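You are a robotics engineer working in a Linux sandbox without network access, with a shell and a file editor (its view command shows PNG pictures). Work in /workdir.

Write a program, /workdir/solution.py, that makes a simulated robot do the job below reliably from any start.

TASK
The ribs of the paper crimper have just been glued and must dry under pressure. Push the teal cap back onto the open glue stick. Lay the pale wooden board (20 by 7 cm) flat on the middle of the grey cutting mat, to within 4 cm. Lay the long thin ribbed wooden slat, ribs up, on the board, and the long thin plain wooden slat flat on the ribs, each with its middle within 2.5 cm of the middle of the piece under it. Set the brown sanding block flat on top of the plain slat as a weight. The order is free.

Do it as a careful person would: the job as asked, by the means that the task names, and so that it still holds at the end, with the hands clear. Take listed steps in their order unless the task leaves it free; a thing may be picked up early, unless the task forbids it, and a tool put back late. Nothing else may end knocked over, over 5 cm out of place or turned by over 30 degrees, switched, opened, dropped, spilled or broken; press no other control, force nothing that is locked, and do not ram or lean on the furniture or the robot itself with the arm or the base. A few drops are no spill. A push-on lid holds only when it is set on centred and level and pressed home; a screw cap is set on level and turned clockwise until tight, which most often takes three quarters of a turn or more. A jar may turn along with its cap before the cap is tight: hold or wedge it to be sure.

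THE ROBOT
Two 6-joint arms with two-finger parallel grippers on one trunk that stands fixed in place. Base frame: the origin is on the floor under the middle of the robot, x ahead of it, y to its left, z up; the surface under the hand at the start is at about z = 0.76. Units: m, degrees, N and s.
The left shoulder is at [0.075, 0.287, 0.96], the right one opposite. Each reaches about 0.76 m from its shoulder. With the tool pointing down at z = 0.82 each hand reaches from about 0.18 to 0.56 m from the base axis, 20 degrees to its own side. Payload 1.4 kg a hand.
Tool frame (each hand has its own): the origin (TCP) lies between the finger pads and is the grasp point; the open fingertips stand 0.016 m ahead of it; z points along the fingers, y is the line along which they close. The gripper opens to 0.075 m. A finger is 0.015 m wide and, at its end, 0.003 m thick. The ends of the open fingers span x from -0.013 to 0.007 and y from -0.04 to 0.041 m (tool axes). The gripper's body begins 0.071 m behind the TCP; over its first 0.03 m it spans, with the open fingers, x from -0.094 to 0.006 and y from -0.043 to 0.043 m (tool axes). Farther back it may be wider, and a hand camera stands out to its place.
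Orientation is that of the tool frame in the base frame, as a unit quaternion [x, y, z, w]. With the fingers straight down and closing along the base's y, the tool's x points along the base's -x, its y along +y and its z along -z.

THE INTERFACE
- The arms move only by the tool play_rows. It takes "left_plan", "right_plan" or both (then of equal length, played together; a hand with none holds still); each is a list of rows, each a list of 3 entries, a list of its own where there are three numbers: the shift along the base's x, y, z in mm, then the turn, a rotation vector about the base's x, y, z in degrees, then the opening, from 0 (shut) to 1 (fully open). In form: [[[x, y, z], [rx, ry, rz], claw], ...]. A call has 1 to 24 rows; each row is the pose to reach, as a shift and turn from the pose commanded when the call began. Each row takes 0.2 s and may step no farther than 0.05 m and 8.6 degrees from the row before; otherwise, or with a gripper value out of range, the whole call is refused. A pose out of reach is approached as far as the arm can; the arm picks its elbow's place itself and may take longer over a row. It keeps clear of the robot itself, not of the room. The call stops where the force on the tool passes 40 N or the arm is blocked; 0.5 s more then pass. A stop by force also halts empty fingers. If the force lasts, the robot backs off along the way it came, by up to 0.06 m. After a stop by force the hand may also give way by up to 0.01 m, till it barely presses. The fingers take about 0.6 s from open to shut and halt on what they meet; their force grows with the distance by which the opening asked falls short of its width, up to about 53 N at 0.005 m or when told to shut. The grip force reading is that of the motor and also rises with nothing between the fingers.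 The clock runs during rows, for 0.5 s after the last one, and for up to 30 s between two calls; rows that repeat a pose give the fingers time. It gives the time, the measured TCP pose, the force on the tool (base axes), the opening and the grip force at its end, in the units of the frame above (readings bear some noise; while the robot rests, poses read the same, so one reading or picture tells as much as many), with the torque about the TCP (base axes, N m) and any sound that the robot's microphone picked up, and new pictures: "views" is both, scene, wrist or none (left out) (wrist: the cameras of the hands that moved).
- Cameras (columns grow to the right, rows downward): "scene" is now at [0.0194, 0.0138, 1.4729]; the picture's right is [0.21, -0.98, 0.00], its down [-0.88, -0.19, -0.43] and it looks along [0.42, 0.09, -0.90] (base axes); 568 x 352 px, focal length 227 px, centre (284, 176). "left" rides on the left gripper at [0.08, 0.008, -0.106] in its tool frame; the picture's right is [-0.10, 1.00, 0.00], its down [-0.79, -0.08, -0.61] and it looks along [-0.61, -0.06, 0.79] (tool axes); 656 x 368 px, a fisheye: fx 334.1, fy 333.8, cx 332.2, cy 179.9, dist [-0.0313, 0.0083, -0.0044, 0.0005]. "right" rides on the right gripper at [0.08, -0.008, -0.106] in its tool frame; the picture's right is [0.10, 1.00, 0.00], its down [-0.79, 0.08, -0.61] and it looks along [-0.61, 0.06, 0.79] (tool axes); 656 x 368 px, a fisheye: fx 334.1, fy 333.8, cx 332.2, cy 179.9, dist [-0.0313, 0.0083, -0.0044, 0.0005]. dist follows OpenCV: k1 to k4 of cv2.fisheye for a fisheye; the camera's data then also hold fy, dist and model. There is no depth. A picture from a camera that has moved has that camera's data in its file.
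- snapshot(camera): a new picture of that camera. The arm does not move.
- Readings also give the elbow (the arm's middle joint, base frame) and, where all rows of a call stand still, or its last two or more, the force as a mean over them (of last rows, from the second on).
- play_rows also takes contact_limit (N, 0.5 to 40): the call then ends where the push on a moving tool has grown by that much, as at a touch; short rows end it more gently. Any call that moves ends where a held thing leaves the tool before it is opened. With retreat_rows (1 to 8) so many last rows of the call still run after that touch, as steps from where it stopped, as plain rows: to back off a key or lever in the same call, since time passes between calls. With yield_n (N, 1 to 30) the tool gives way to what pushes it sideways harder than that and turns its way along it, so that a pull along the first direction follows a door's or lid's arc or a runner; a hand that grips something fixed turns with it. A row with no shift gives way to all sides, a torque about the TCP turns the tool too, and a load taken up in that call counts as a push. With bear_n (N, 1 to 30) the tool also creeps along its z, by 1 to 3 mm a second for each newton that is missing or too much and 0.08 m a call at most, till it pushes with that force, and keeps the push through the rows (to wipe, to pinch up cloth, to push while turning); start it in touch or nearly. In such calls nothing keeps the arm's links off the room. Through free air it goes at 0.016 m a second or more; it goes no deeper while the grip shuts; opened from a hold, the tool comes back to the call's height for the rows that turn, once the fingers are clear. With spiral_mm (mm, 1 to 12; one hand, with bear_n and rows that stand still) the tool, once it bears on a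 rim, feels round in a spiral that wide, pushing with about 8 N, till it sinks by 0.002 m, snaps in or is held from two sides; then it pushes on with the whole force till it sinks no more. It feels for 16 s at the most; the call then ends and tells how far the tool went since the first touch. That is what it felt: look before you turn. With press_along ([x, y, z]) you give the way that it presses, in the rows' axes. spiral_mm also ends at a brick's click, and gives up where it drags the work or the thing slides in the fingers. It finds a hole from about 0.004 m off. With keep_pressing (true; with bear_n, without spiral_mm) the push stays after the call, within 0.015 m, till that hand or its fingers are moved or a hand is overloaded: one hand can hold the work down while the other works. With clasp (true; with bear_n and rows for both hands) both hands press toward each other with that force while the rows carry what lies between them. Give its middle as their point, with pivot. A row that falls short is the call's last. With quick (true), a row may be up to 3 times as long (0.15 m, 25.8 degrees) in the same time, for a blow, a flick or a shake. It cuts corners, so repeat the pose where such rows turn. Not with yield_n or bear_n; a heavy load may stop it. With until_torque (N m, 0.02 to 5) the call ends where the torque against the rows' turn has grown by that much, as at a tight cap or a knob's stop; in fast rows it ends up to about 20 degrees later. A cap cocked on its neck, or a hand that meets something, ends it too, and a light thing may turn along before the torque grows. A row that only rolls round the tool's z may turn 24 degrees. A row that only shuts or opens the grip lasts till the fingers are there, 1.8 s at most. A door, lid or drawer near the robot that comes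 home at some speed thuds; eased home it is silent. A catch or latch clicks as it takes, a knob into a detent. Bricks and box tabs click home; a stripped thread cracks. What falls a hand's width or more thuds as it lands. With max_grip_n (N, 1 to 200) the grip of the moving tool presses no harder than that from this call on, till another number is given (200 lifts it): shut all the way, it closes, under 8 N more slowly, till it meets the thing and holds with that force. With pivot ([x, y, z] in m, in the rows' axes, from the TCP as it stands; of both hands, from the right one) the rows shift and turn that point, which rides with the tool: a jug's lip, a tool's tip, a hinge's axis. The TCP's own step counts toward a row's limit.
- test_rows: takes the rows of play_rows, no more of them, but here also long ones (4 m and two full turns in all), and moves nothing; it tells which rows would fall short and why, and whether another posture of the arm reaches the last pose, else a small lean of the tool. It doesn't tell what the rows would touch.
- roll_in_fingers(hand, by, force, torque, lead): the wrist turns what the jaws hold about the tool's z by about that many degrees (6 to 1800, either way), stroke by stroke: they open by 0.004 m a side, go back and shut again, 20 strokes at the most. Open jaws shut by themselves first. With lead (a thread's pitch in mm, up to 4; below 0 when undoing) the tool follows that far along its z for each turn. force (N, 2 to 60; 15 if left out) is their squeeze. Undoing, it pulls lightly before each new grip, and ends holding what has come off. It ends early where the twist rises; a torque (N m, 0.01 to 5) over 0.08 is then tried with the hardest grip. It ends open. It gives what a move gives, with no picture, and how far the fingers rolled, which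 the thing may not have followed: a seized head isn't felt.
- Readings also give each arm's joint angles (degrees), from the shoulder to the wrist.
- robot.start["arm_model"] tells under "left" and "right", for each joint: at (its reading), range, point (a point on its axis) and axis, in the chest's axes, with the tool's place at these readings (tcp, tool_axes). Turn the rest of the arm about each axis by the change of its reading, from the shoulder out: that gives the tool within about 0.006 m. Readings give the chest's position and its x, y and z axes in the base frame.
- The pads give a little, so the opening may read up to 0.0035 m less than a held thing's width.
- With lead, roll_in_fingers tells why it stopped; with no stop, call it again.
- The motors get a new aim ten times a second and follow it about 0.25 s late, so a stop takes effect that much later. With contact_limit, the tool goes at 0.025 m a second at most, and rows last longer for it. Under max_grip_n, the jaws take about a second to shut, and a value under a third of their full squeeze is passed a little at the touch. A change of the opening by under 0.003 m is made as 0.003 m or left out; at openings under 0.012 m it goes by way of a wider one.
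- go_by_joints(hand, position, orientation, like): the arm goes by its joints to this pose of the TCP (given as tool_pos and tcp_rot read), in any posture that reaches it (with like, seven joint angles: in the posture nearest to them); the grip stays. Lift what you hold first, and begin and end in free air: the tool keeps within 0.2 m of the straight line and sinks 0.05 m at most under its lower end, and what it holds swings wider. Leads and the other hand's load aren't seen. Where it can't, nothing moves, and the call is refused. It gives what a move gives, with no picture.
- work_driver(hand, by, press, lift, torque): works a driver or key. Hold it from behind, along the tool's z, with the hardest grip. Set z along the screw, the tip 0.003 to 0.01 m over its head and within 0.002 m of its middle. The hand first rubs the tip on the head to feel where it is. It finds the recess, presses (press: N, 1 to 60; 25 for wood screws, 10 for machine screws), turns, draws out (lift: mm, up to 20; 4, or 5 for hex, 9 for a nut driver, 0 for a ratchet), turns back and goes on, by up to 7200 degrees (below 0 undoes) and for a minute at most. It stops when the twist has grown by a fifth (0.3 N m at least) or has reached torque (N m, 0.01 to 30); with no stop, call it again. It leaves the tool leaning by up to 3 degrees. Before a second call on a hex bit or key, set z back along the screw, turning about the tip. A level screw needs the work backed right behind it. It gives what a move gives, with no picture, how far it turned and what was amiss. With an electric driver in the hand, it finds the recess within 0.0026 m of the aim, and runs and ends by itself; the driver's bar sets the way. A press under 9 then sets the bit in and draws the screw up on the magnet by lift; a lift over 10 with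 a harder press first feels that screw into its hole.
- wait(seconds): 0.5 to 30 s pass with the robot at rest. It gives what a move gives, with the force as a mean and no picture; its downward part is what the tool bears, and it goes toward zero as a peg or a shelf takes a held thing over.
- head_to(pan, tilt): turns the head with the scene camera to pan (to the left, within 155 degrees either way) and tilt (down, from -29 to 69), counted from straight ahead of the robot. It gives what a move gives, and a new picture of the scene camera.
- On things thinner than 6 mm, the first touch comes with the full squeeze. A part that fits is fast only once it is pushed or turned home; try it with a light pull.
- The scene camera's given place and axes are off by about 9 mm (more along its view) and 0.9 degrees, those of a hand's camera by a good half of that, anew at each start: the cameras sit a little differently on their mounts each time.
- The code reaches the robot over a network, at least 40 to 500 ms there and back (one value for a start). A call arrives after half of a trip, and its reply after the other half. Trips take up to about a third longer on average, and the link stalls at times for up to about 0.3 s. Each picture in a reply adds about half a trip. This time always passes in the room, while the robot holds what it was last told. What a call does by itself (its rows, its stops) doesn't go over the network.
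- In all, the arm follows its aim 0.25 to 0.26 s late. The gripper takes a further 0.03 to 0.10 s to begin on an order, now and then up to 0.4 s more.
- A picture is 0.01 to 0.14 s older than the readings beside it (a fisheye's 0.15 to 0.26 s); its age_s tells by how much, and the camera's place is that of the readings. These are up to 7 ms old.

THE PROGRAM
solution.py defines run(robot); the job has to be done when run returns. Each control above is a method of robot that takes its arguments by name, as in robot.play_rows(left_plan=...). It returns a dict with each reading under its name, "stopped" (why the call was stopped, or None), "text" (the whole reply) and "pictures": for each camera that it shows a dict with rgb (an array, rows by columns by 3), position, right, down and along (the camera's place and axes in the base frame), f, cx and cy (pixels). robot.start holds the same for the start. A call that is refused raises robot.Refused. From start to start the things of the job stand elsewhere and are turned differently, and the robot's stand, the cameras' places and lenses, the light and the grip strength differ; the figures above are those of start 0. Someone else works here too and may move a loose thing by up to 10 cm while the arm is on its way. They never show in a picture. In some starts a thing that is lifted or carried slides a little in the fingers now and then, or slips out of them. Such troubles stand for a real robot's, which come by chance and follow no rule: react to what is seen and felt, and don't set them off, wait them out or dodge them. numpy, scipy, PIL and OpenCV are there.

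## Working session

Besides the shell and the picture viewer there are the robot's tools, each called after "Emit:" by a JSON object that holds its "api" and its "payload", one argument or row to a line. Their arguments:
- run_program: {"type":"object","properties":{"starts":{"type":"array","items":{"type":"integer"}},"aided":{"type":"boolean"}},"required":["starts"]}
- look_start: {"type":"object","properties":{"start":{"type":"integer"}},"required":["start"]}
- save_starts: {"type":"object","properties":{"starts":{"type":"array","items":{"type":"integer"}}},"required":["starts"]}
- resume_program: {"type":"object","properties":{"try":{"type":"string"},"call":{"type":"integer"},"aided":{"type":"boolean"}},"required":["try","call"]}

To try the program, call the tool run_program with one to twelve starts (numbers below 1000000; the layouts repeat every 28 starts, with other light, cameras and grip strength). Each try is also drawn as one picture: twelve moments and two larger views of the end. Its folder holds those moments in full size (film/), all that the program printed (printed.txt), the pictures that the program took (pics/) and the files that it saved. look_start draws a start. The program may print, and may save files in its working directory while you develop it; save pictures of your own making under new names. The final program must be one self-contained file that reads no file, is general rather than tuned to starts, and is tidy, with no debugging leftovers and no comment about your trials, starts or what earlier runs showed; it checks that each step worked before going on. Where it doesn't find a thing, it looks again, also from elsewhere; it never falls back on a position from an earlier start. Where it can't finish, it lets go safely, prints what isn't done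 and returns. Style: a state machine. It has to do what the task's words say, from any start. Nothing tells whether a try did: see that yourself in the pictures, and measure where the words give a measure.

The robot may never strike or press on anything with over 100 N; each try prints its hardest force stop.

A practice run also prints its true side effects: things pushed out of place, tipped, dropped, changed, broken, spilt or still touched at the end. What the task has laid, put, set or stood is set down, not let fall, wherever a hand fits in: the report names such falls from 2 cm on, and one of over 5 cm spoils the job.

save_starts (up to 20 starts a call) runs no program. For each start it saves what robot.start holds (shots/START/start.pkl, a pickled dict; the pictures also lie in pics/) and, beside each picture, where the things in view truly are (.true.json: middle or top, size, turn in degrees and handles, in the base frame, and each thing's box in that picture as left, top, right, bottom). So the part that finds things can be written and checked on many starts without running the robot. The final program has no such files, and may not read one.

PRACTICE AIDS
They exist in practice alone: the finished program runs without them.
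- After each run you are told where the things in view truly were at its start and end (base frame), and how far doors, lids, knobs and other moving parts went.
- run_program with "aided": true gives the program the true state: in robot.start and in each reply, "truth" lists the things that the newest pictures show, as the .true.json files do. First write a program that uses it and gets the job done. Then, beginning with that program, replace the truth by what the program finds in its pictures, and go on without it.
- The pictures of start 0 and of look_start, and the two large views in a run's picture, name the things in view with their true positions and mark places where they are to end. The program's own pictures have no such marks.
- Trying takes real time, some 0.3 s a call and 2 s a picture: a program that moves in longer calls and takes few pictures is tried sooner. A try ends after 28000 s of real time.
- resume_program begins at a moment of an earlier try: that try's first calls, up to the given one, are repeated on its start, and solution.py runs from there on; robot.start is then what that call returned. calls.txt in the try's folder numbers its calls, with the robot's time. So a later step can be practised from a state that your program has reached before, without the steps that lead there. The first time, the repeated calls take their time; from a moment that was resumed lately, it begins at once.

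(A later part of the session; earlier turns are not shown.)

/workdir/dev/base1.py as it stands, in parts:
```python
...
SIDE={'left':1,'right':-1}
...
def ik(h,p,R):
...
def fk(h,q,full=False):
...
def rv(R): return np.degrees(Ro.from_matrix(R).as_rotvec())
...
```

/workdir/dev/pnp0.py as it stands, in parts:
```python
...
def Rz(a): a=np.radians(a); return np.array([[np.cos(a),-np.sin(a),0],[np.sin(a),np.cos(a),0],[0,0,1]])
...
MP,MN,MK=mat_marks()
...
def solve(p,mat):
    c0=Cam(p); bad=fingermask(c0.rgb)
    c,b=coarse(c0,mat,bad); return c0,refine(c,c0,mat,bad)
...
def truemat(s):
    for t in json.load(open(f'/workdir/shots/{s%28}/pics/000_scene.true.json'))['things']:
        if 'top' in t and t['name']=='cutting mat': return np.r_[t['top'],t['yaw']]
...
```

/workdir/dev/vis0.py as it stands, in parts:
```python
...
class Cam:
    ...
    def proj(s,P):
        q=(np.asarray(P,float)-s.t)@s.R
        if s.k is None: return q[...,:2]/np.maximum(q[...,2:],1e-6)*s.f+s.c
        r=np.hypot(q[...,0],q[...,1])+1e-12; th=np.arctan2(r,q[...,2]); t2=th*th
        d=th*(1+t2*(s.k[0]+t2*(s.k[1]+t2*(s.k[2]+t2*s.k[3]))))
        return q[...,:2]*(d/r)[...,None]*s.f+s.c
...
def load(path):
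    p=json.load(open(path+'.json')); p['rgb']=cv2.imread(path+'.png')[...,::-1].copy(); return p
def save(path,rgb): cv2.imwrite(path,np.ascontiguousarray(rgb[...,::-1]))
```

Emit:
{"api": "run_program", "payload": {
  "starts": [9,21,7],
  "aided": true
}}

```text
start 9: the program ran to its end; ended at 203 s after 87 calls; force stops 0; side effects: none; picture: runs/004_start9/film.png
truly, at the start (base frame, m): glue stick middle [0.321, -0.075, 0.806], turned -129.0 degrees; scrap board middle [0.456, -0.144, 0.768], turned -141.0 degrees; cutting mat top [0.517, 0.019, 0.762], turned -45.0 degrees; three-rib crimper slat middle [0.771, -0.112, 0.762], turned 45.0 degrees; spare slat middle [0.286, 0.138, 0.762], turned 45.0 degrees; sanding block middle [0.578, 0.12, 0.777], turned 102.0 degrees; glue stick cap middle [0.332, -0.021, 0.774], turned -45.0 degrees; cutting mat middle [0.517, 0.019, 0.761], turned -45.0 degrees
truly, at the end (base frame, m): glue stick middle [0.321, -0.075, 0.806], turned -129.0 degrees; scrap board middle [0.456, -0.144, 0.768], turned -141.0 degrees; cutting mat top [0.517, 0.019, 0.762], turned -45.0 degrees; three-rib crimper slat middle [0.771, -0.112, 0.762], turned 45.0 degrees; spare slat middle [0.286, 0.138, 0.762], turned 45.0 degrees; sanding block middle [0.578, 0.12, 0.777], turned 102.0 degrees; glue stick cap middle [0.332, -0.021, 0.774], turned -45.0 degrees
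truly, parts that move: pen button slides from 0 (shut) to 5 (open) mm: -0 at the start, -0 to -0 on the way, -0 at the end
None
down left t 165.3 p [0.3371 0.1266 0.7952] err [ 0.4 -2.   3.2] [-0.4 -0.   0.1] F [0.3, 0.6, 1.4] op 0.0378 0.1 None
down left t 167.0 p [0.3382 0.1266 0.7893] err [ 1.5 -2.   3.3] [-0.5 -0.1  0.2] F [-0.1, -0.1, 3.2] op 0.0378 0.1 None
down left t 168.8 p [0.3372 0.126  0.783 ] err [ 0.5 -2.6  3. ] [-0.5 -0.1  0.1] F [0.9, 0.9, 1.9] op 0.0378 0.2 None
down left t 170.4 p [0.3369 0.1263 0.7774] err [ 0.2 -2.3  3.4] [-0.4 -0.   0. ] F [-0.4, 0.9, 3.5] op 0.0378 0.1 None
down left t 172.1 p [0.337  0.1264 0.7772] err [ 0.3 -2.2  9.2] [-0.3  0.   0.1] F [-1.2, 1.1, 6.5] op 0.0378 0.4 None
down left t 173.8 p [0.3372 0.1268 0.7769] err [ 0.5 -1.8 14.9] [-0.  -0.1 -0.2] F [-2.7, 1.3, 10.5] op 0.0382 0.5 None
down left t 175.4 p [0.3373 0.1268 0.7768] err [ 0.6 -1.8 20.8] [ 0.5 -0.2 -0.6] F [-3.0, 0.3, 16.5] op 0.0382 1.0 None
up left t 178.2 p [0.3344 0.1316 0.8951] err [-2.3  3.  -4.9] [1.  0.4 0.1] F [-0.2, 0.4, -2.3] op 0.0378 0.1 None
over left t 179.9 p [0.3357 0.1287 0.899 ] err [-1.   0.1 -1. ] [ 0.1 -0.6  0.4] F [-2.3, 1.2, -0.6] op 0.0378 0.1 None
low left t 181.9 p [0.3384 0.1279 0.8148] err [ 1.7 -0.7  4.8] [-0.1 -0.6  0. ] F [-0.1, -0.2, 1.3] op 0.0378 0.0 None
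down left t 183.7 p [0.338  0.1279 0.808 ] err [ 1.3 -0.7  4. ] [-0.1 -0.6  0. ] F [-0.8, -1.0, 0.9] op 0.0378 0.1 None
down left t 185.3 p [0.3387 0.1266 0.804 ] err [ 2. -2.  6.] [-0.2 -0.6 -0. ] F [-0.2, -1.0, 0.9] op 0.0378 0.1 None
down left t 187.0 p [0.3389 0.1272 0.7956] err [ 2.2 -1.4  3.6] [-0.1 -0.5  0.1] F [-1.0, -0.4, 1.6] op 0.0378 0.0 None
down left t 188.6 p [0.3394 0.1274 0.7895] err [ 2.7 -1.2  3.5] [-0.2 -0.7  0. ] F [-0.9, 0.0, 1.9] op 0.0378 0.0 None
down left t 190.4 p [0.3385 0.1276 0.7837] err [ 1.8 -1.   3.7] [-0.1 -0.6  0. ] F [0.2, 0.2, 2.1] op 0.0378 0.1 None
down left t 192.0 p [0.3386 0.128  0.7767] err [ 1.9 -0.6  2.7] [-0.1 -0.6  0. ] F [0.6, -0.6, 2.5] op 0.0378 0.1 None
down left t 193.6 p [0.3386 0.1281 0.7765] err [ 1.9 -0.5  8.5] [-0.1 -0.6  0. ] F [-1.8, -0.1, 6.6] op 0.0378 0.2 None
down left t 195.3 p [0.3385 0.1278 0.7763] err [ 1.8 -0.8 14.3] [-0.2 -0.5 -0.2] F [-2.3, 1.7, 10.7] op 0.0382 0.2 None
down left t 197.0 p [0.3382 0.1275 0.7761] err [ 1.5 -1.1 20.1] [-0.2 -0.5 -0.4] F [-3.0, 2.9, 13.5] op 0.0382 0.5 None
up left t 199.8 p [0.3355 0.129  0.8967] err [-1.2  0.4 -3.3] [ 0.4  0.5 -0.2] F [0.8, 1.0, -1.3] op 0.0378 0.1 None
park left t 202.8 p [0.2184 0.4421 0.9981] err [-1.6  2.1 -1.9] [0.  0.5 0.4] F [-0.1, 0.3, -0.4] op 0.0749 0.1 None

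start 21: the program ran to its end; ended at 206 s after 87 calls; force stops 0; side effects: none; picture: runs/004_start21/film.png
truly, at the start (base frame, m): glue stick middle [0.49, 0.066, 0.806], turned -94.0 degrees; scrap board middle [0.458, -0.156, 0.768], turned -2.0 degrees; cutting mat top [0.517, 0.019, 0.762], turned -45.0 degrees; three-rib crimper slat middle [0.73, -0.042, 0.762], turned 45.0 degrees; spare slat middle [0.373, 0.265, 0.762], turned 45.0 degrees; sanding block middle [0.588, 0.063, 0.777], turned -138.0 degrees; glue stick cap middle [0.332, -0.021, 0.774], turned -45.0 degrees; cutting mat middle [0.517, 0.019, 0.761], turned -45.0 degrees
truly, at the end (base frame, m): glue stick middle [0.49, 0.066, 0.806], turned -94.0 degrees; scrap board middle [0.458, -0.156, 0.768], turned -2.0 degrees; cutting mat top [0.517, 0.019, 0.762], turned -45.0 degrees; three-rib crimper slat middle [0.73, -0.042, 0.762], turned 45.0 degrees; spare slat middle [0.373, 0.265, 0.762], turned 45.0 degrees; sanding block middle [0.588, 0.063, 0.777], turned -138.0 degrees; glue stick cap middle [0.332, -0.021, 0.774], turned -45.0 degrees
truly, parts that move: pen button slides from 0 (shut) to 5 (open) mm: -0 at the start, -0 to -0 on the way, -0 at the end
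 None
down left t 167.3 p [0.3381 0.1257 0.7959] err [ 1.4 -2.9  3.9] [-0.4 -0.1  0. ] F [-0.2, 0.6, 1.9] op 0.0382 0.1 None
down left t 168.9 p [0.3382 0.1261 0.7895] err [ 1.5 -2.5  3.5] [-0.6 -0.2  0. ] F [0.9, 0.0, 2.0] op 0.0382 0.0 None
down left t 170.7 p [0.3373 0.1269 0.7835] err [ 0.6 -1.7  3.5] [-0.4 -0.1 -0.1] F [-1.5, 2.1, 1.3] op 0.0382 0.1 None
down left t 172.3 p [0.338  0.1259 0.7784] err [ 1.3 -2.7  4.4] [-0.4 -0.1 -0.1] F [0.5, 0.1, 2.3] op 0.0382 0.0 None
down left t 174.0 p [0.3376 0.1262 0.7735] err [ 0.9 -2.4  5.5] [-0.4 -0.1 -0.1] F [-0.7, 1.0, 3.2] op 0.0382 0.1 None
down left t 175.8 p [0.3382 0.1267 0.7735] err [ 1.5 -1.9 11.5] [-0.3 -0.1 -0. ] F [-2.7, 1.3, 9.0] op 0.0382 0.7 None
down left t 177.6 p [0.3384 0.127  0.7734] err [ 1.7 -1.6 17.4] [ 0.1 -0.4 -0.4] F [-2.4, 0.2, 14.0] op 0.0382 0.6 None
up left t 180.4 p [0.3343 0.1299 0.8945] err [-2.4  1.3 -5.5] [ 0.9  0.4 -0.3] F [0.3, 0.7, -2.3] op 0.0382 0.0 None
over left t 182.0 p [0.3338 0.1299 0.8972] err [-2.9  1.3 -2.8] [0.5 0.2 0.1] F [-3.3, 1.5, -1.3] op 0.0382 0.0 None
low left t 184.1 p [0.3382 0.1274 0.8144] err [ 1.5 -1.2  4.4] [-0.1 -0.6  0. ] F [0.0, -1.1, 1.4] op 0.0382 0.0 None
down left t 185.9 p [0.3394 0.1266 0.8087] err [ 2.7 -2.   4.7] [-0.1 -0.7  0. ] F [-1.4, 0.2, 2.4] op 0.0382 0.0 None
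down left t 187.6 p [0.3391 0.1271 0.8013] err [ 2.4 -1.5  3.3] [-0.1 -0.7 -0.1] F [0.2, -1.0, 2.7] op 0.0382 0.1 None
down left t 189.2 p [0.3387 0.1268 0.7965] err [ 2.  -1.8  4.5] [-0.  -0.6 -0.1] F [0.4, 0.9, 2.2] op 0.0382 0.0 None
down left t 190.9 p [0.339  0.127  0.7914] err [ 2.3 -1.6  5.4] [-0.1 -0.7 -0.1] F [0.0, -1.1, 1.5] op 0.0382 0.0 None
down left t 192.7 p [0.3387 0.1278 0.7847] err [ 2.  -0.8  4.7] [-0.  -0.6 -0.1] F [-0.8, -0.5, 2.3] op 0.0382 0.0 None
down left t 194.4 p [0.3396 0.1275 0.7791] err [ 2.9 -1.1  5.1] [-0.2 -0.7 -0.1] F [0.0, -1.0, 2.5] op 0.0382 0.1 None
down left t 196.0 p [0.3388 0.128  0.7732] err [ 2.1 -0.6  5.2] [-0.1 -0.7 -0.1] F [-1.7, 0.2, 3.5] op 0.0382 0.1 None
down left t 197.8 p [0.3388 0.1279 0.7732] err [ 2.1 -0.7 11.2] [-0.1 -0.6 -0.1] F [-1.5, 0.3, 7.4] op 0.0382 0.5 None
down left t 199.5 p [0.3386 0.1276 0.7731] err [ 1.9 -1.  17.1] [-0.1 -0.6 -0.2] F [-3.5, 1.7, 11.5] op 0.0382 0.0 None
up left t 202.3 p [0.3349 0.1292 0.8949] err [-1.8  0.6 -5.1] [ 0.7  0.5 -0.2] F [-0.3, -0.2, -1.7] op 0.0382 0.0 None
park left t 205.5 p [0.2208 0.4399 0.9968] err [ 0.8 -0.1 -3.2] [-0.   0.6  0.5] F [0.2, 0.5, -1.1] op 0.0749 0.0 None

start 7: the program ran to its end; ended at 170 s after 75 calls; force stops 0; side effects: none; picture: runs/004_start7/film.png
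truly, at the start (base frame, m): glue stick middle [0.313, -0.06, 0.806], turned -43.0 degrees; scrap board middle [0.533, -0.096, 0.768], turned 105.0 degrees; cutting mat top [0.552, -0.017, 0.762], turned -45.0 degrees; three-rib crimper slat middle [0.677, -0.294, 0.762], turned 45.0 degrees; spare slat middle [0.346, 0.062, 0.762], turned 45.0 degrees; sanding block middle [0.6, 0.157, 0.777], turned 126.0 degrees; glue stick cap middle [0.368, -0.057, 0.774], turned -45.0 degrees; cutting mat middle [0.552, -0.017, 0.761], turned -45.0 degrees
truly, at the end (base frame, m): glue stick middle [0.313, -0.06, 0.806], turned -43.0 degrees; scrap board middle [0.533, -0.096, 0.768], turned 105.0 degrees; cutting mat top [0.552, -0.017, 0.762], turned -45.0 degrees; three-rib crimper slat middle [0.677, -0.294, 0.762], turned 45.0 degrees; spare slat middle [0.341, 0.066, 0.762], turned 47.0 degrees; sanding block middle [0.6, 0.157, 0.777], turned 126.0 degrees; glue stick cap middle [0.368, -0.057, 0.774], turned -45.0 degrees
truly, parts that move: pen button slides from 0 (shut) to 5 (open) mm: -0 at the start, -0 to -0 on the way, -0 at the end
down left t 135.9 p [0.3733 0.0902 0.7968] err [ 1.6 -2.4  4.8] [-0.8 -0.1 -0.3] F [-0.5, -0.3, 1.5] op 0.0378 0.0 None
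down left t 137.3 p [0.3741 0.0897 0.7905] err [ 2.4 -2.9  4.5] [-0.7 -0.1 -0.1] F [0.3, 0.6, 2.3] op 0.0378 0.1 None
down left t 138.9 p [0.3725 0.0907 0.7842] err [ 0.8 -1.9  4.2] [-0.7 -0.1 -0.1] F [-0.4, -0.3, 1.7] op 0.0378 0.0 None
down left t 140.4 p [0.3722 0.0908 0.7808] err [ 0.5 -1.8  6.8] [-0.5  0.1 -0.2] F [-1.5, 1.3, 3.9] op 0.0378 0.1 None
down left t 141.9 p [0.3722 0.0907 0.7805] err [ 0.5 -1.9 12.5] [-0.5  0.1 -0.2] F [-1.1, -0.8, 6.5] op 0.0378 0.1 None
down left t 143.4 p [0.3726 0.0911 0.7798] err [ 0.9 -1.5 17.8] [-0.4  0.  -0.3] F [-2.6, 0.3, 11.4] op 0.0378 0.0 None
down left t 144.8 p [0.3727 0.0912 0.7794] err [ 1.  -1.4 23.4] [-0.2 -0.2 -0.3] F [-3.4, 1.5, 13.5] op 0.0374 0.1 None
up left t 147.4 p [0.3688 0.0932 0.892 ] err [-2.9  0.6 -8. ] [0.5 0.9 0. ] F [0.4, 0.4, -2.5] op 0.0378 0.1 None
over left t 148.8 p [0.3693 0.0927 0.8971] err [-2.4  0.1 -2.9] [ 0.3 -0.1 -0. ] F [-2.8, 0.7, -0.7] op 0.0378 0.1 None
low left t 150.7 p [0.3718 0.0894 0.8169] err [ 0.1 -3.2  6.9] [-0.2 -0.8 -0.1] F [0.4, -0.2, 2.1] op 0.0378 0.2 None
down left t 152.2 p [0.3727 0.0896 0.8105] err [ 1.  -3.   6.5] [-0.2 -0.6 -0.1] F [-0.9, -0.7, 1.1] op 0.0378 0.0 None
down left t 153.6 p [0.3726 0.0898 0.8046] err [ 0.9 -2.8  6.6] [-0.2 -0.8 -0.1] F [-0.2, -0.5, 1.5] op 0.0378 0.1 None
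down left t 155.1 p [0.3728 0.0907 0.7976] err [ 1.1 -1.9  5.6] [-0.2 -0.8 -0.1] F [0.3, -1.3, 1.0] op 0.0378 0.0 None
down left t 156.5 p [0.3726 0.0907 0.7923] err [ 0.9 -1.9  6.3] [-0.2 -0.8 -0.1] F [-0.9, -0.5, 1.6] op 0.0378 0.1 None
down left t 158.1 p [0.3727 0.092  0.7863] err [ 1.  -0.6  6.3] [-0.2 -0.8 -0.1] F [-0.3, -0.8, 1.2] op 0.0378 0.1 None
down left t 159.5 p [0.3718 0.0921 0.779 ] err [ 0.1 -0.5  5. ] [-0.1 -0.4 -0.1] F [-2.2, 0.0, 1.0] op 0.0378 0.1 None
down left t 161.1 p [0.3717 0.0919 0.7786] err [ 0.  -0.7 10.6] [-0.1 -0.4 -0.1] F [-0.4, 0.5, 4.8] op 0.0378 0.1 None
down left t 162.6 p [0.3721 0.092  0.7779] err [ 0.4 -0.6 15.9] [-0.  -0.4 -0.3] F [-1.3, 0.4, 8.7] op 0.0378 0.1 None
down left t 164.0 p [0.3722 0.0921 0.7775] err [ 0.5 -0.5 21.5] [-0.1 -0.3 -0.4] F [-4.2, 2.6, 12.6] op 0.0378 0.0 None
up left t 166.7 p [0.369  0.0945 0.8939] err [-2.7  1.9 -6.1] [ 0.7  0.9 -0.2] F [0.2, 0.7, -1.1] op 0.0378 0.0 None
park left t 169.9 p [0.224  0.4396 0.9961] err [ 4.  -0.4 -3.9] [ 0.6 -0.1 -0. ] F [3.1, 1.1, 0.4] op 0.0749 0.1 None
```

```bash
cd /workdir/dev; cat > an1.py <<'E'
from pnp0 import *
from base1 import *
import glob,sys
D=[]
for run in ['004_start9','004_start21','004_start7']:
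    s=int(run.split('start')[1]); mat=truemat(s)
    L=pickle.load(open(f'../runs/{run}/log.pkl','rb'))
    for k,(tag,r,cmd) in enumerate(L):
        for h in SIDE:
            if h in r.get('pictures',{}):
                c0,c=solve(r['pictures'][h],mat)
                if c is None: print(run,k,'fail'); continue
                p=np.array(r[h+'_tool_pos']); R=Ro.from_quat(r[h+'_tcp_rot']).as_matrix()
                D.append(dict(s=s,k=k,tag=tag,h=h,q=ik(h,p,R)[0],qc=ik(h,*cmd[h])[0],p=p,R=R,t0=c0.t,R0=c0.R,t=c.t,Rc=c.R,info=c.info,stat=c.stat,F=r[h+'_wrist_force'],op=r[h+'_opening']))
pickle.dump(D,open('d1.pkl','wb'))
for d in D:
    if d['s']==9 and d['h']=='right': print(d['k'],d['tag'],d['q'].round(0),((d['t']-d['t0'])*1000).round(1),rv(d['Rc']@d['R0'].T).round(2),d['stat'][1],'%.2f'%d['stat'][2],'cam in tool',(d['R'].T@(d['t0']-d['p'])*1000).round(1))
E
python3 an1.py
```

```text
0 start [28. 11. 82. 87. 90. 28.] [-3.2  2.1 -5.7] [ 0.12 -0.89 -1.73] [240, 187, 36] 0.37 cam in tool [  79.    -7.2 -107.1]
6 pose [ 20.  37.  68.  63.  60. -68.] [-1.5 -0.4 -1.3] [-0.36  0.15 -1.44] [284, 199, 62] 0.41 cam in tool [  78.4   -8.4 -107.3]
7 pose [ 21.  36.  67.  62.  85. -17.] [-0.8 -1.  -3.6] [ 0.29 -0.17 -1.54] [297, 185, 73] 0.40 cam in tool [  78.5   -7.6 -107.3]
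8 pose [ 38.  36.  74.  55.  73. -49.] [-1.9  0.4 -2. ] [-0.66 -0.08 -1.48] [210, 169, 65] 0.39 cam in tool [  78.5   -8.2 -107.1]
9 pose [50. 40. 57. 79. 91. 22.] [-1.5  0.7 -6.9] [-0.02 -0.31 -1.76] [205, 182, 83] 0.36 cam in tool [  78.7   -7.3 -107.2]
10 pose [19. 24. 84. 73. 90. 37.] [-1.9 -0.5 -4.1] [ 0.1  -0.77 -1.61] [315, 206, 88] 0.39 cam in tool [  79.1   -6.9 -107.4]
11 pose [25. 40. 61. 59. 89. -4.] [-0.7 -1.3 -3.1] [ 0.42 -0.12 -1.58] [252, 161, 47] 0.40 cam in tool [  78.8   -7.4 -107.2]
12 pose [44. 50. 42. 80. 99. 52.] [-1.5 -0.4 -5.8] [ 0.51 -0.32 -1.57] [277, 164, 73] 0.41 cam in tool [  78.8   -6.9 -107.2]
13 pose [ 31.  35.  73.  60.  64. -62.] [-2.1  2.  -1. ] [-0.76  0.07 -1.2 ] [189, 163, 63] 0.39 cam in tool [  78.4   -8.6 -107.2]
14 pose [ 49.  20.  92.  66.  88. -37.] [-3.1  1.1 -4.7] [-0.19 -0.51 -1.74] [282, 163, 82] 0.39 cam in tool [  79.    -8.3 -107.5]
15 pose [ 38.  29.  84.  55. 109.  57.] [-2.1 -1.  -4.1] [ 0.92 -0.59 -1.24] [266, 165, 48] 0.41 cam in tool [  78.7   -7.  -107.3]
16 pose [ 62.  32.  71.  72. 115.  79.] [-2.9 -0.2 -7.7] [ 0.81 -0.57 -1.29] [285, 223, 55] 0.40 cam in tool [  78.6   -7.1 -107.2]
17 pose [ 18.  30.  86.  58.  76. -64.] [-1.6  0.4 -2.9] [-0.11 -0.27 -1.48] [265, 213, 81] 0.40 cam in tool [  78.5   -8.3 -107.4]
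18 pose [ 33.   5. 113.  45.  92.   7.] [-0.6 -0.5 -3.4] [ 0.48 -0.17 -1.47] [194, 187, 66] 0.38 cam in tool [  78.6   -7.5 -107.2]
19 pose [36. 46. 58. 67. 91.  7.] [-0.9 -1.3 -5. ] [ 0.12 -0.31 -1.78] [268, 135, 62] 0.42 cam in tool [  78.6   -7.3 -107.4]
20 pose [ 38.  35.  75.  71.  90. -20.] [-1.2 -1.2 -5.8] [ 0.09 -0.62 -1.81] [214, 161, 101] 0.38 cam in tool [  78.7   -7.8 -107.5]
21 pose [ 44.  22.  94.  66.  90. -12.] [-2.   0.9 -4.8] [-0.08 -0.75 -1.69] [148, 163, 85] 0.37 cam in tool [  78.7   -8.  -107.5]
23 low [  5.  46.  80.  30.  72. -36.] [-0.8 -1.5 -2.5] [ 0.75 -0.12 -1.37] [263, 113, 23] 0.45 cam in tool [  78.5   -7.4 -107.1]
27 down [  5.  48.  82.  26.  72. -36.] [-0.6 -0.4 -3.2] [ 0.83  0.02 -1.33] [217, 74, 17] 0.41 cam in tool [  78.3   -7.6 -106.8]
30 down [  5.  50.  83.  23.  72. -36.] [-0.6  0.2 -3.2] [ 0.79  0.13 -1.29] [164, 63, 15] 0.36 cam in tool [  78.2   -8.  -106.8]
32 down [  5.  50.  83.  23.  72. -36.] [-0.9  0.3 -2.7] [ 0.8   0.04 -1.31] [156, 59, 12] 0.35 cam in tool [  78.2   -8.  -106.9]
35 low [  8.  57.  56.  54.  81. -36.] [-0.5 -2.1 -3.6] [ 0.56 -0.27 -1.55] [245, 116, 30] 0.43 cam in tool [  78.6   -7.7 -107.2]
39 down [  8.  59.  58.  50.  81. -36.] [-0.9 -2.1 -3.8] [ 0.56 -0.48 -1.63] [213, 94, 19] 0.43 cam in tool [  78.7   -8.  -107. ]
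42 down [  8.  61.  59.  48.  81. -36.] [-0.9 -1.9 -4. ] [ 0.59 -0.41 -1.6 ] [190, 62, 16] 0.42 cam in tool [  78.7   -7.7 -107.2]
44 down [  8.  61.  59.  47.  81. -36.] [-1.  -1.7 -3.4] [ 0.57 -0.43 -1.59] [192, 63, 17] 0.41 cam in tool [  78.6   -7.8 -107.2]
```

```bash
cd /workdir/dev; cat > an2.py <<'E'
from base1 import *
from scipy.optimize import least_squares
D=pickle.load(open('d1.pkl','rb'))
def grav(h,q):
    p,R,P,A=fk(h,q,True)
    pts=[((P[1]+P[2])/2,1.4,2),((P[2]+P[3])/2,1.0,3),((P[3]+P[4])/2,.45,4),(P[4],.4,5),(p+R@[-.04,0,-.1],.7,6)]
    return np.array([sum(np.cross(c-P[j],[0,0,-9.81*m])@A[j] for c,m,n in pts if n>j) for j in range(6)])
for d in D: d['g']=grav(d['h'],d['q'])
def pred(d,x,mode):
    q=d['q']+x[:6]
    if mode>=1: q=q+x[12:18]*d['g']
    if mode>=2: q=q+x[18:24]*np.tanh(d['g']/.05)
    if mode>=3: q=q+x[24:30]*np.clip((d['qc']-d['q'])/.2,-1,1)
    p,R=fk(d['h'],q)
    sd=SIDE[d['h']]
    if GIVEN: tc=d['R'].T@(d['t0']-d['p']); Rc=d['R'].T@d['R0']
    else: tc=M[0]; Rc=M[1]
    return p+R@(tc+x[6:9]*1e-3),R@Ro.from_rotvec(rad(x[9:12])).as_matrix()@Rc
for GIVEN in (0,1):
  for mode in (0,1,2,3):
    out=[]
    for s in (9,21,7):
      for h in SIDE:
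        S=[d for d in D if d['s']==s and d['h']==h and d['tag'] in('pose','start','low') and d['stat'][1][0]>60]
        M=(np.mean([d['R'].T@(d['t0']-d['p']) for d in S],0),S[0]['R'].T@S[0]['R0'])
        def res(x,pr=True):
            r=[]
            for d in S:
                t,R=pred(d,x,mode); r+=[(t-d['t']-x[30:33]*1e-3)*1e3/.5,rv(R@d['Rc'].T)/.1]
            return np.r_[np.concatenate(r),x/np.r_[[2]*6,[5]*3,[.5]*3,[1]*6,[.5]*6,[.5]*6,.5,.5,.5]] if pr else np.array(r)
        x=least_squares(res,np.zeros(33)).x; r=res(x,False)
        out.append('%.2f/%.2f'%(np.sqrt((r[0::2]**2).mean())*.5,np.sqrt((r[1::2]**2).mean())*.1))
        if GIVEN==0 and mode in(1,3): print('   ',s,h,x[:6].round(1),x[6:9].round(1),x[9:12].round(1),x[12:18].round(2),x[18:24].round(2),x[24:30].round(2))
    print(GIVEN,mode,out)
E
python3 an2.py
```

```text
0 0 ['0.89/0.16', '1.05/0.21', '1.36/0.13', '0.89/0.17', '0.96/0.21', '1.47/0.13']
    9 left [-0.1 -1.5  0.9 -2.  -1.  -1.7] [  4.5   0.8 -10.4] [ 0.  -0.5  0.1] [0.   0.07 0.05 0.4  0.7  0.01] [-0.  0.  0.  0.  0. -0.] [ 0. -0.  0.  0.  0.  0.]
    9 right [ 0.  -0.1  1.7 -0.9  0.4  1.4] [ 0.3 -3.7  2.2] [0.  0.2 0.2] [-0.    0.01 -0.27  0.31  0.82  0.  ] [-0. -0.  0.  0.  0.  0.] [ 0.  0. -0.  0. -0.  0.]
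    21 left [ 0.3 -2.8  1.3 -4.1 -0.7  2.9] [-4.1 -0.3  2.1] [ 0.1 -0.2 -0.2] [-0.    0.1   0.03  0.22  1.88  0.02] [ 0. -0.  0.  0.  0.  0.] [ 0. -0. -0.  0.  0.  0.]
    21 right [ 0.1 -0.9  0.9 -1.7  0.2 -0.4] [ 1.1  8.9 -1.2] [-0.4  0.2 -0.2] [ 0.    0.03 -0.03  0.34 -0.48 -0.02] [ 0. -0. -0.  0.  0. -0.] [ 0.  0.  0. -0. -0.  0.]
    7 left [-0.7  0.2 -1.3  1.  -1.1 -2.3] [ 3.8 -2.2 -9.5] [0.1 0.1 0.2] [-0.    0.02  0.25  0.28 -0.1  -0.03] [ 0.  0. -0. -0.  0. -0.] [ 0.  0. -0.  0. -0. -0.]
    7 right [-0.5 -2.5  2.1 -4.3 -1.7  4.1] [-4.6  1.4  5.7] [-0.1 -0.7  0.2] [-0.    0.1  -0.11  0.53  1.54 -0.  ] [-0.  0. -0.  0.  0. -0.] [ 0.  0.  0.  0. -0.  0.]
0 1 ['0.78/0.15', '1.02/0.21', '1.29/0.15', '0.89/0.16', '0.93/0.18', '1.35/0.14']
0 2 ['0.78/0.15', '1.02/0.20', '1.29/0.15', '0.88/0.16', '0.93/0.18', '1.34/0.14']
    9 left [-0.1 -1.4  0.7 -2.  -1.  -1.7] [  4.6   0.9 -10.4] [ 0.  -0.5  0.1] [-0.    0.07  0.09  0.25 -0.51  0.  ] [-0.   -0.09  0.04  0.08  0.14  0.01] [-0.08 -0.01  0.01  0.02 -0.05  0.06]
    9 right [ 0.  -0.2  2.  -1.   0.4  1.4] [ 0.4 -3.6  2. ] [-0.   0.3  0.2] [-0.    0.02 -0.35 -0.46  1.53  0.  ] [-0.   -0.01  0.13  0.27 -0.26  0.01] [-0.06 -0.    0.06 -0.01 -0.06  0.  ]
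    21 left [ 0.3 -2.7  1.4 -4.  -0.7  3. ] [-4.  -0.2  2.3] [ 0.1 -0.2 -0.2] [ 0.    0.11 -0.    0.27  0.26  0.  ] [-0.   -0.17  0.09 -0.04  0.17  0.  ] [-0.13 -0.02 -0.08 -0.09 -0.12 -0.09]
    21 right [ 0.1 -0.7  0.5 -1.7  0.2 -0.4] [ 1.1  9.  -1.3] [-0.4  0.2 -0.2] [-0.    0.02  0.04  0.14 -0.75 -0.02] [-0.   -0.04  0.03  0.11  0.02 -0.11] [-0.12  0.04  0.03 -0.02 -0.03 -0.03]
    7 left [-0.7  0.3 -1.7  1.1 -1.1 -2.2] [ 3.8 -2.2 -9.6] [0.2 0.1 0.2] [-0.    0.01  0.33  0.13  0.45 -0.02] [-0.    0.02 -0.1   0.07  0.03 -0.12] [-0.05  0.05  0.02  0.02  0.08  0.07]
    7 right [-0.5 -2.5  2.1 -4.2 -1.7  4.1] [-4.8  1.4  6. ] [-0.1 -0.9  0.2] [-0.    0.11 -0.12  0.35  0.33 -0.01] [-0.   -0.15  0.13  0.06  0.22 -0.03] [ 0.01 -0.04 -0.04  0.   -0.08  0.04]
0 3 ['0.77/0.14', '1.02/0.19', '1.25/0.13', '0.82/0.15', '0.89/0.17', '1.34/0.14']
1 0 ['0.91/0.15', '1.05/0.21', '1.31/0.13', '0.89/0.17', '1.00/0.20', '1.47/0.12']
1 1 ['0.81/0.14', '1.03/0.21', '1.25/0.14', '0.89/0.16', '0.97/0.18', '1.35/0.13']
1 2 ['0.81/0.13', '1.02/0.19', '1.25/0.14', '0.89/0.16', '0.96/0.18', '1.34/0.13']
1 3 ['0.79/0.12', '1.02/0.18', '1.21/0.13', '0.83/0.15', '0.92/0.17', '1.34/0.13']
```

```bash
cd /workdir/dev; sed -i 's/info=c.info,/info=c.info,pts=c.pts,mat=mat,cam={a:b for a,b in r["pictures"][h].items() if a!="rgb"},/; /^for d in D:/,$d' an1.py; python3 an1.py; cat > an3.py <<'E'
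from base1 import *
from pnp0 import *
from scipy.optimize import least_squares
D=pickle.load(open('d1.pkl','rb'))
def grav(h,q):
    p,R,P,A=fk(h,q,True)
    pts=[((P[1]+P[2])/2,1.4,2),((P[2]+P[3])/2,1.0,3),((P[3]+P[4])/2,.45,4),(P[4],.4,5),(p+R@[-.04,0,-.1],.7,6)]
    return np.array([sum(np.cross(c-P[j],[0,0,-9.81*m])@A[j] for c,m,n in pts if n>j) for j in range(6)])
for d in D: d['g']=grav(d['h'],d['q']); d['C']=Cam(dict(d['cam'],rgb=None))
for s in (9,21,7):
  for h in SIDE:
    S=[d for d in D if d['s']==s and d['h']==h and d['tag'] in('pose','start','low') and d['stat'][1][0]>60]
    print(s,h,{k:S[0]['cam'][k] for k in('f','fy','cx','cy','dist')})
    M=(np.mean([d['R'].T@(d['t0']-d['p']) for d in S],0),S[0]['R'].T@S[0]['R0'])
    for mode in (0,1,2):
        def res(x,pr=True):
            r=[]
            for d in S:
                p,R=fk(h,d['q']+x[:6]+(mode>1)*(x[22:28]*d['g']+x[28:34]*np.clip((d['qc']-d['q'])/.2,-1,1))); c=copy.copy(d['C']); c.t=p+R@(M[0]+x[6:9]*1e-3); c.R=R@Ro.from_rotvec(rad(x[9:12])).as_matrix()@M[1]
                i,tg,n,_=d['pts']; P=MP[i]+MN[i]*np.array([x[16],x[17],0])[MK[i]][:,None]*1e-3
                if mode: c.f=c.f*(1+x[12]/100); c.c=c.c+x[13:15]; c.k=c.k+[x[15]/100,0,0,0]
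                P=P@Rz(d['mat'][3]+x[21]).T+d['mat'][:3]+x[18:21]*1e-3
                r.append(((c.proj(P)-tg)*n).sum(1))
            r=np.concatenate(r)
            return np.r_[r/3,x/np.r_[[2]*6,[5]*3,[.5]*3,3,8,8,2,1,1,.5,.5,.5,.3,[1]*6,[.3]*6]] if pr else r
        x=least_squares(res,np.zeros(34),max_nfev=6).x; r=res(x,False)
        print('   ',mode,'rms %.2f'%np.sqrt((r**2).mean()),x[:6].round(1),x[6:9].round(1),x[9:12].round(1),'intr',x[12:16].round(2),'mat',x[16:22].round(2),*([x[22:28].round(2),x[28:].round(2)] if mode>1 else []))
E
python3 an3.py
```

```text
9 left {'f': 334.1, 'fy': 333.8, 'cx': 332.2, 'cy': 179.9, 'dist': array([-0.0313,  0.0083, -0.0044,  0.0005])}
    0 rms 0.74 [-0.2  0.1  0.5 -2.  -1.3 -1.6] [  4.9   0.6 -14.9] [-0.  -0.4  0.1] intr [ 0. -0. -0. -0.] mat [-0.46  0.88  3.96 -2.54 -1.06  0.3 ]
    1 rms 0.67 [-0.2  0.1  0.4 -1.7 -1.4 -2.1] [  5.3  -1.3 -12. ] [0.8 0.5 0.2] intr [-0.49 -6.74 -6.17 -0.05] mat [-0.48  0.89  3.17 -2.07 -0.85  0.33]
    2 rms 0.51 [-0.2 -1.2  0.9 -2.1 -1.4 -1.9] [  6.   -0.8 -11.3] [0.3 0.1 0.1] intr [-0.13 -3.57 -4.61 -0.14] mat [-0.52  0.39  1.35 -0.92 -0.26  0.26] [-0.    0.06  0.06  0.08  0.35  0.  ] [-0.1  -0.02  0.    0.01 -0.06  0.03]
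9 right {'f': 334.1, 'fy': 333.8, 'cx': 332.2, 'cy': 179.9, 'dist': array([-0.0313,  0.0083, -0.0044,  0.0005])}
    0 rms 0.86 [-0.1  0.2  0.8 -1.4 -0.2  1.6] [ 0.4 -3.7 -1.8] [0.1 0.3 0.2] intr [-0.  0. -0. -0.] mat [-0.57  0.93  1.18  0.94 -0.99 -0.34]
    1 rms 0.84 [-0.1  0.2  0.7 -1.4 -0.2  1.2] [-0.3 -2.6 -0.5] [-0.5  0.5  0.1] intr [-0.42  4.35 -1.01  0.07] mat [-0.57  0.94  1.16  0.93 -1.04 -0.33]
    2 rms 0.73 [-0.1 -0.9 -0.5 -1.7 -0.2  1.2] [-0.5 -3.1 -1.3] [-0.3  0.6  0.1] intr [-0.18  2.89 -1.01 -0.01] mat [-0.58  0.78 -0.06  0.04 -0.59 -0.22] [-0.    0.06  0.42 -0.62 -0.21  0.03] [-0.08 -0.02 -0.01  0.05 -0.07 -0.05]
21 left {'f': 334.1, 'fy': 333.8, 'cx': 332.2, 'cy': 179.9, 'dist': array([-0.0313,  0.0083, -0.0044,  0.0005])}
    0 rms 0.91 [ 0.7 -0.1 -0.3 -3.8 -0.5  2.9] [-4.6  0.9 -0. ] [ 0.2  0.  -0.2] intr [-0. -0.  0.  0.] mat [-0.38  0.12 12.29 -7.37 -1.28 -0.51]
    1 rms 0.90 [ 0.7 -0.1 -0.3 -3.7 -0.5  2.7] [-4.9  0.1  1.6] [ 0.6  0.5 -0.2] intr [-0.46 -2.81 -3.3   0.13] mat [-0.39  0.14 12.07 -7.24 -1.09 -0.51]
    2 rms 0.69 [ 0.7 -3.5  1.8 -4.  -0.5  2.8] [-4.  -0.5  4. ] [ 0.3 -0.1 -0.2] intr [ 0.34 -1.11 -0.22  0.02] mat [-0.46 -0.31  8.4  -4.97 -0.01 -0.53] [ 0.    0.15 -0.01  0.31  2.82 -0.01] [-0.07  0.02  0.01  0.04 -0.07  0.07]
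21 right {'f': 334.1, 'fy': 333.8, 'cx': 332.2, 'cy': 179.9, 'dist': array([-0.0313,  0.0083, -0.0044,  0.0005])}
    0 rms 0.89 [ 0.2  0.   1.3 -2.5 -0.2 -0.4] [ 0.1  8.  -6.6] [-0.5 -0.  -0.2] intr [ 0. -0.  0. -0.] mat [-0.35  0.66  2.06  1.37 -1.24  0.19]
    1 rms 0.87 [ 0.2  0.1  1.3 -2.5 -0.2 -0.5] [ 0.6  8.3 -5.9] [-0.6  0.4 -0.2] intr [ 0.12  1.39 -3.18 -0.4 ] mat [-0.36  0.72  1.97  1.31 -1.21  0.18]
    2 rms 0.58 [ 0.1 -1.9  2.  -2.2 -0.2 -0.5] [ 0.8  9.  -2.8] [-0.7  0.3 -0.2] intr [ 0.18  2.37 -1.97 -0.32] mat [-0.41  0.28  0.11  0.05  0.15  0.06] [-0.    0.09 -0.02  0.19  1.15 -0.03] [-0.11 -0.02 -0.03 -0.02  0.04  0.03]
7 left {'f': 334.1, 'fy': 333.8, 'cx': 332.2, 'cy': 179.9, 'dist': array([-0.0313,  0.0083, -0.0044,  0.0005])}
    0 rms 0.95 [-1.   0.3  0.4  0.9 -1.5 -2. ] [  4.5  -3.1 -14.3] [0.1 0.1 0.2] intr [ 0. -0. -0.  0.] mat [-0.39  1.58 -3.12  1.78 -0.52  0.69]
    1 rms 0.92 [-1.   0.4  0.3  1.1 -1.6 -2.4] [  4.5  -4.3 -12.9] [0.8 0.6 0.3] intr [-0.37 -5.44 -3.09  0.18] mat [-0.4   1.51 -3.46  2.   -0.34  0.67]
    2 rms 0.66 [-0.9 -0.1  0.1  0.5 -1.6 -2.3] [  4.1  -3.8 -12.4] [0.6 0.2 0.2] intr [-0.02 -3.96 -0.14 -0.08] mat [-0.53  0.89 -3.17  1.82 -0.53  0.67] [ 0.    0.03  0.11  0.27 -0.04 -0.  ] [-0.1   0.   -0.    0.02  0.   -0.03]
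7 right {'f': 334.1, 'fy': 333.8, 'cx': 332.2, 'cy': 179.9, 'dist': array([-0.0313,  0.0083, -0.0044,  0.0005])}
    0 rms 0.91 [ 0.   0.4 -0.8 -3.4 -1.7  4.2] [-2.6  1.1  4. ] [ 0.  -1.1  0.2] intr [ 0.  0. -0.  0.] mat [-0.49  0.1  11.97  6.75  0.22  0.4 ]
    1 rms 0.91 [ 0.1  0.4 -0.9 -3.3 -1.7  3.9] [-0.3  1.6  3.5] [-0.5 -0.7  0.2] intr [ 0.85  3.93 -2.82 -0.74] mat [-0.49  0.08 11.47  6.46  0.35  0.44]
    2 rms 0.81 [-0.1 -3.4  2.6 -4.2 -1.9  3.8] [-1.5  1.6  4. ] [-0.4 -0.8  0.2] intr [ 1.16  3.53 -0.66 -0.61] mat [-0.53 -0.58  6.72  3.75  1.34  0.36] [ 0.    0.19 -0.15  0.28  0.32 -0.02] [ 0.02 -0.05 -0.07 -0.06 -0.06  0.06]
```

```bash
cd /workdir/dev; cat > /tmp/a.py <<'E'
import sys; sys.path.insert(0,'/workdir/dev')
from vis0 import *
rows=[]
L=pickle.load(open('/workdir/runs/004_start21/log.pkl','rb'))
sel=[]
for k,(tag,r,c) in enumerate(L):
    for h in ('right','left'):
        if h in r.get('pictures',{}): sel.append((k,tag,h,r[h+'_opening']))
print(sel[:8],sel[18:28])
for k,h in [(6,'right'),(10,'right'),(12,'right'),(42,'right')]:
    im=L[k][1]['pictures'][h]['rgb'][100:230,200:460]; rows.append(cv2.resize(im,None,fx=3.6,fy=3.6,interpolation=cv2.INTER_CUBIC))
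save('/tmp/m.png',np.vstack([np.hstack(rows[:2]),np.hstack(rows[2:])]))
E
python3 /tmp/a.py
```

```text
[(0, 'start', 'right', 0.0749), (0, 'start', 'left', 0.0749), (6, 'pose', 'right', 0.0749), (7, 'pose', 'right', 0.0749), (8, 'pose', 'right', 0.0382), (9, 'pose', 'right', 0.0749), (10, 'pose', 'right', 0.0), (11, 'pose', 'right', 0.0749)] [(23, 'low', 'right', 0.0382), (27, 'down', 'right', 0.0382), (30, 'down', 'right', 0.0382), (32, 'down', 'right', 0.0382), (35, 'low', 'right', 0.0382), (39, 'down', 'right', 0.0382), (42, 'down', 'right', 0.0382), (44, 'down', 'right', 0.0382), (47, 'pose', 'left', 0.0749), (48, 'pose', 'left', 0.0749)]
```

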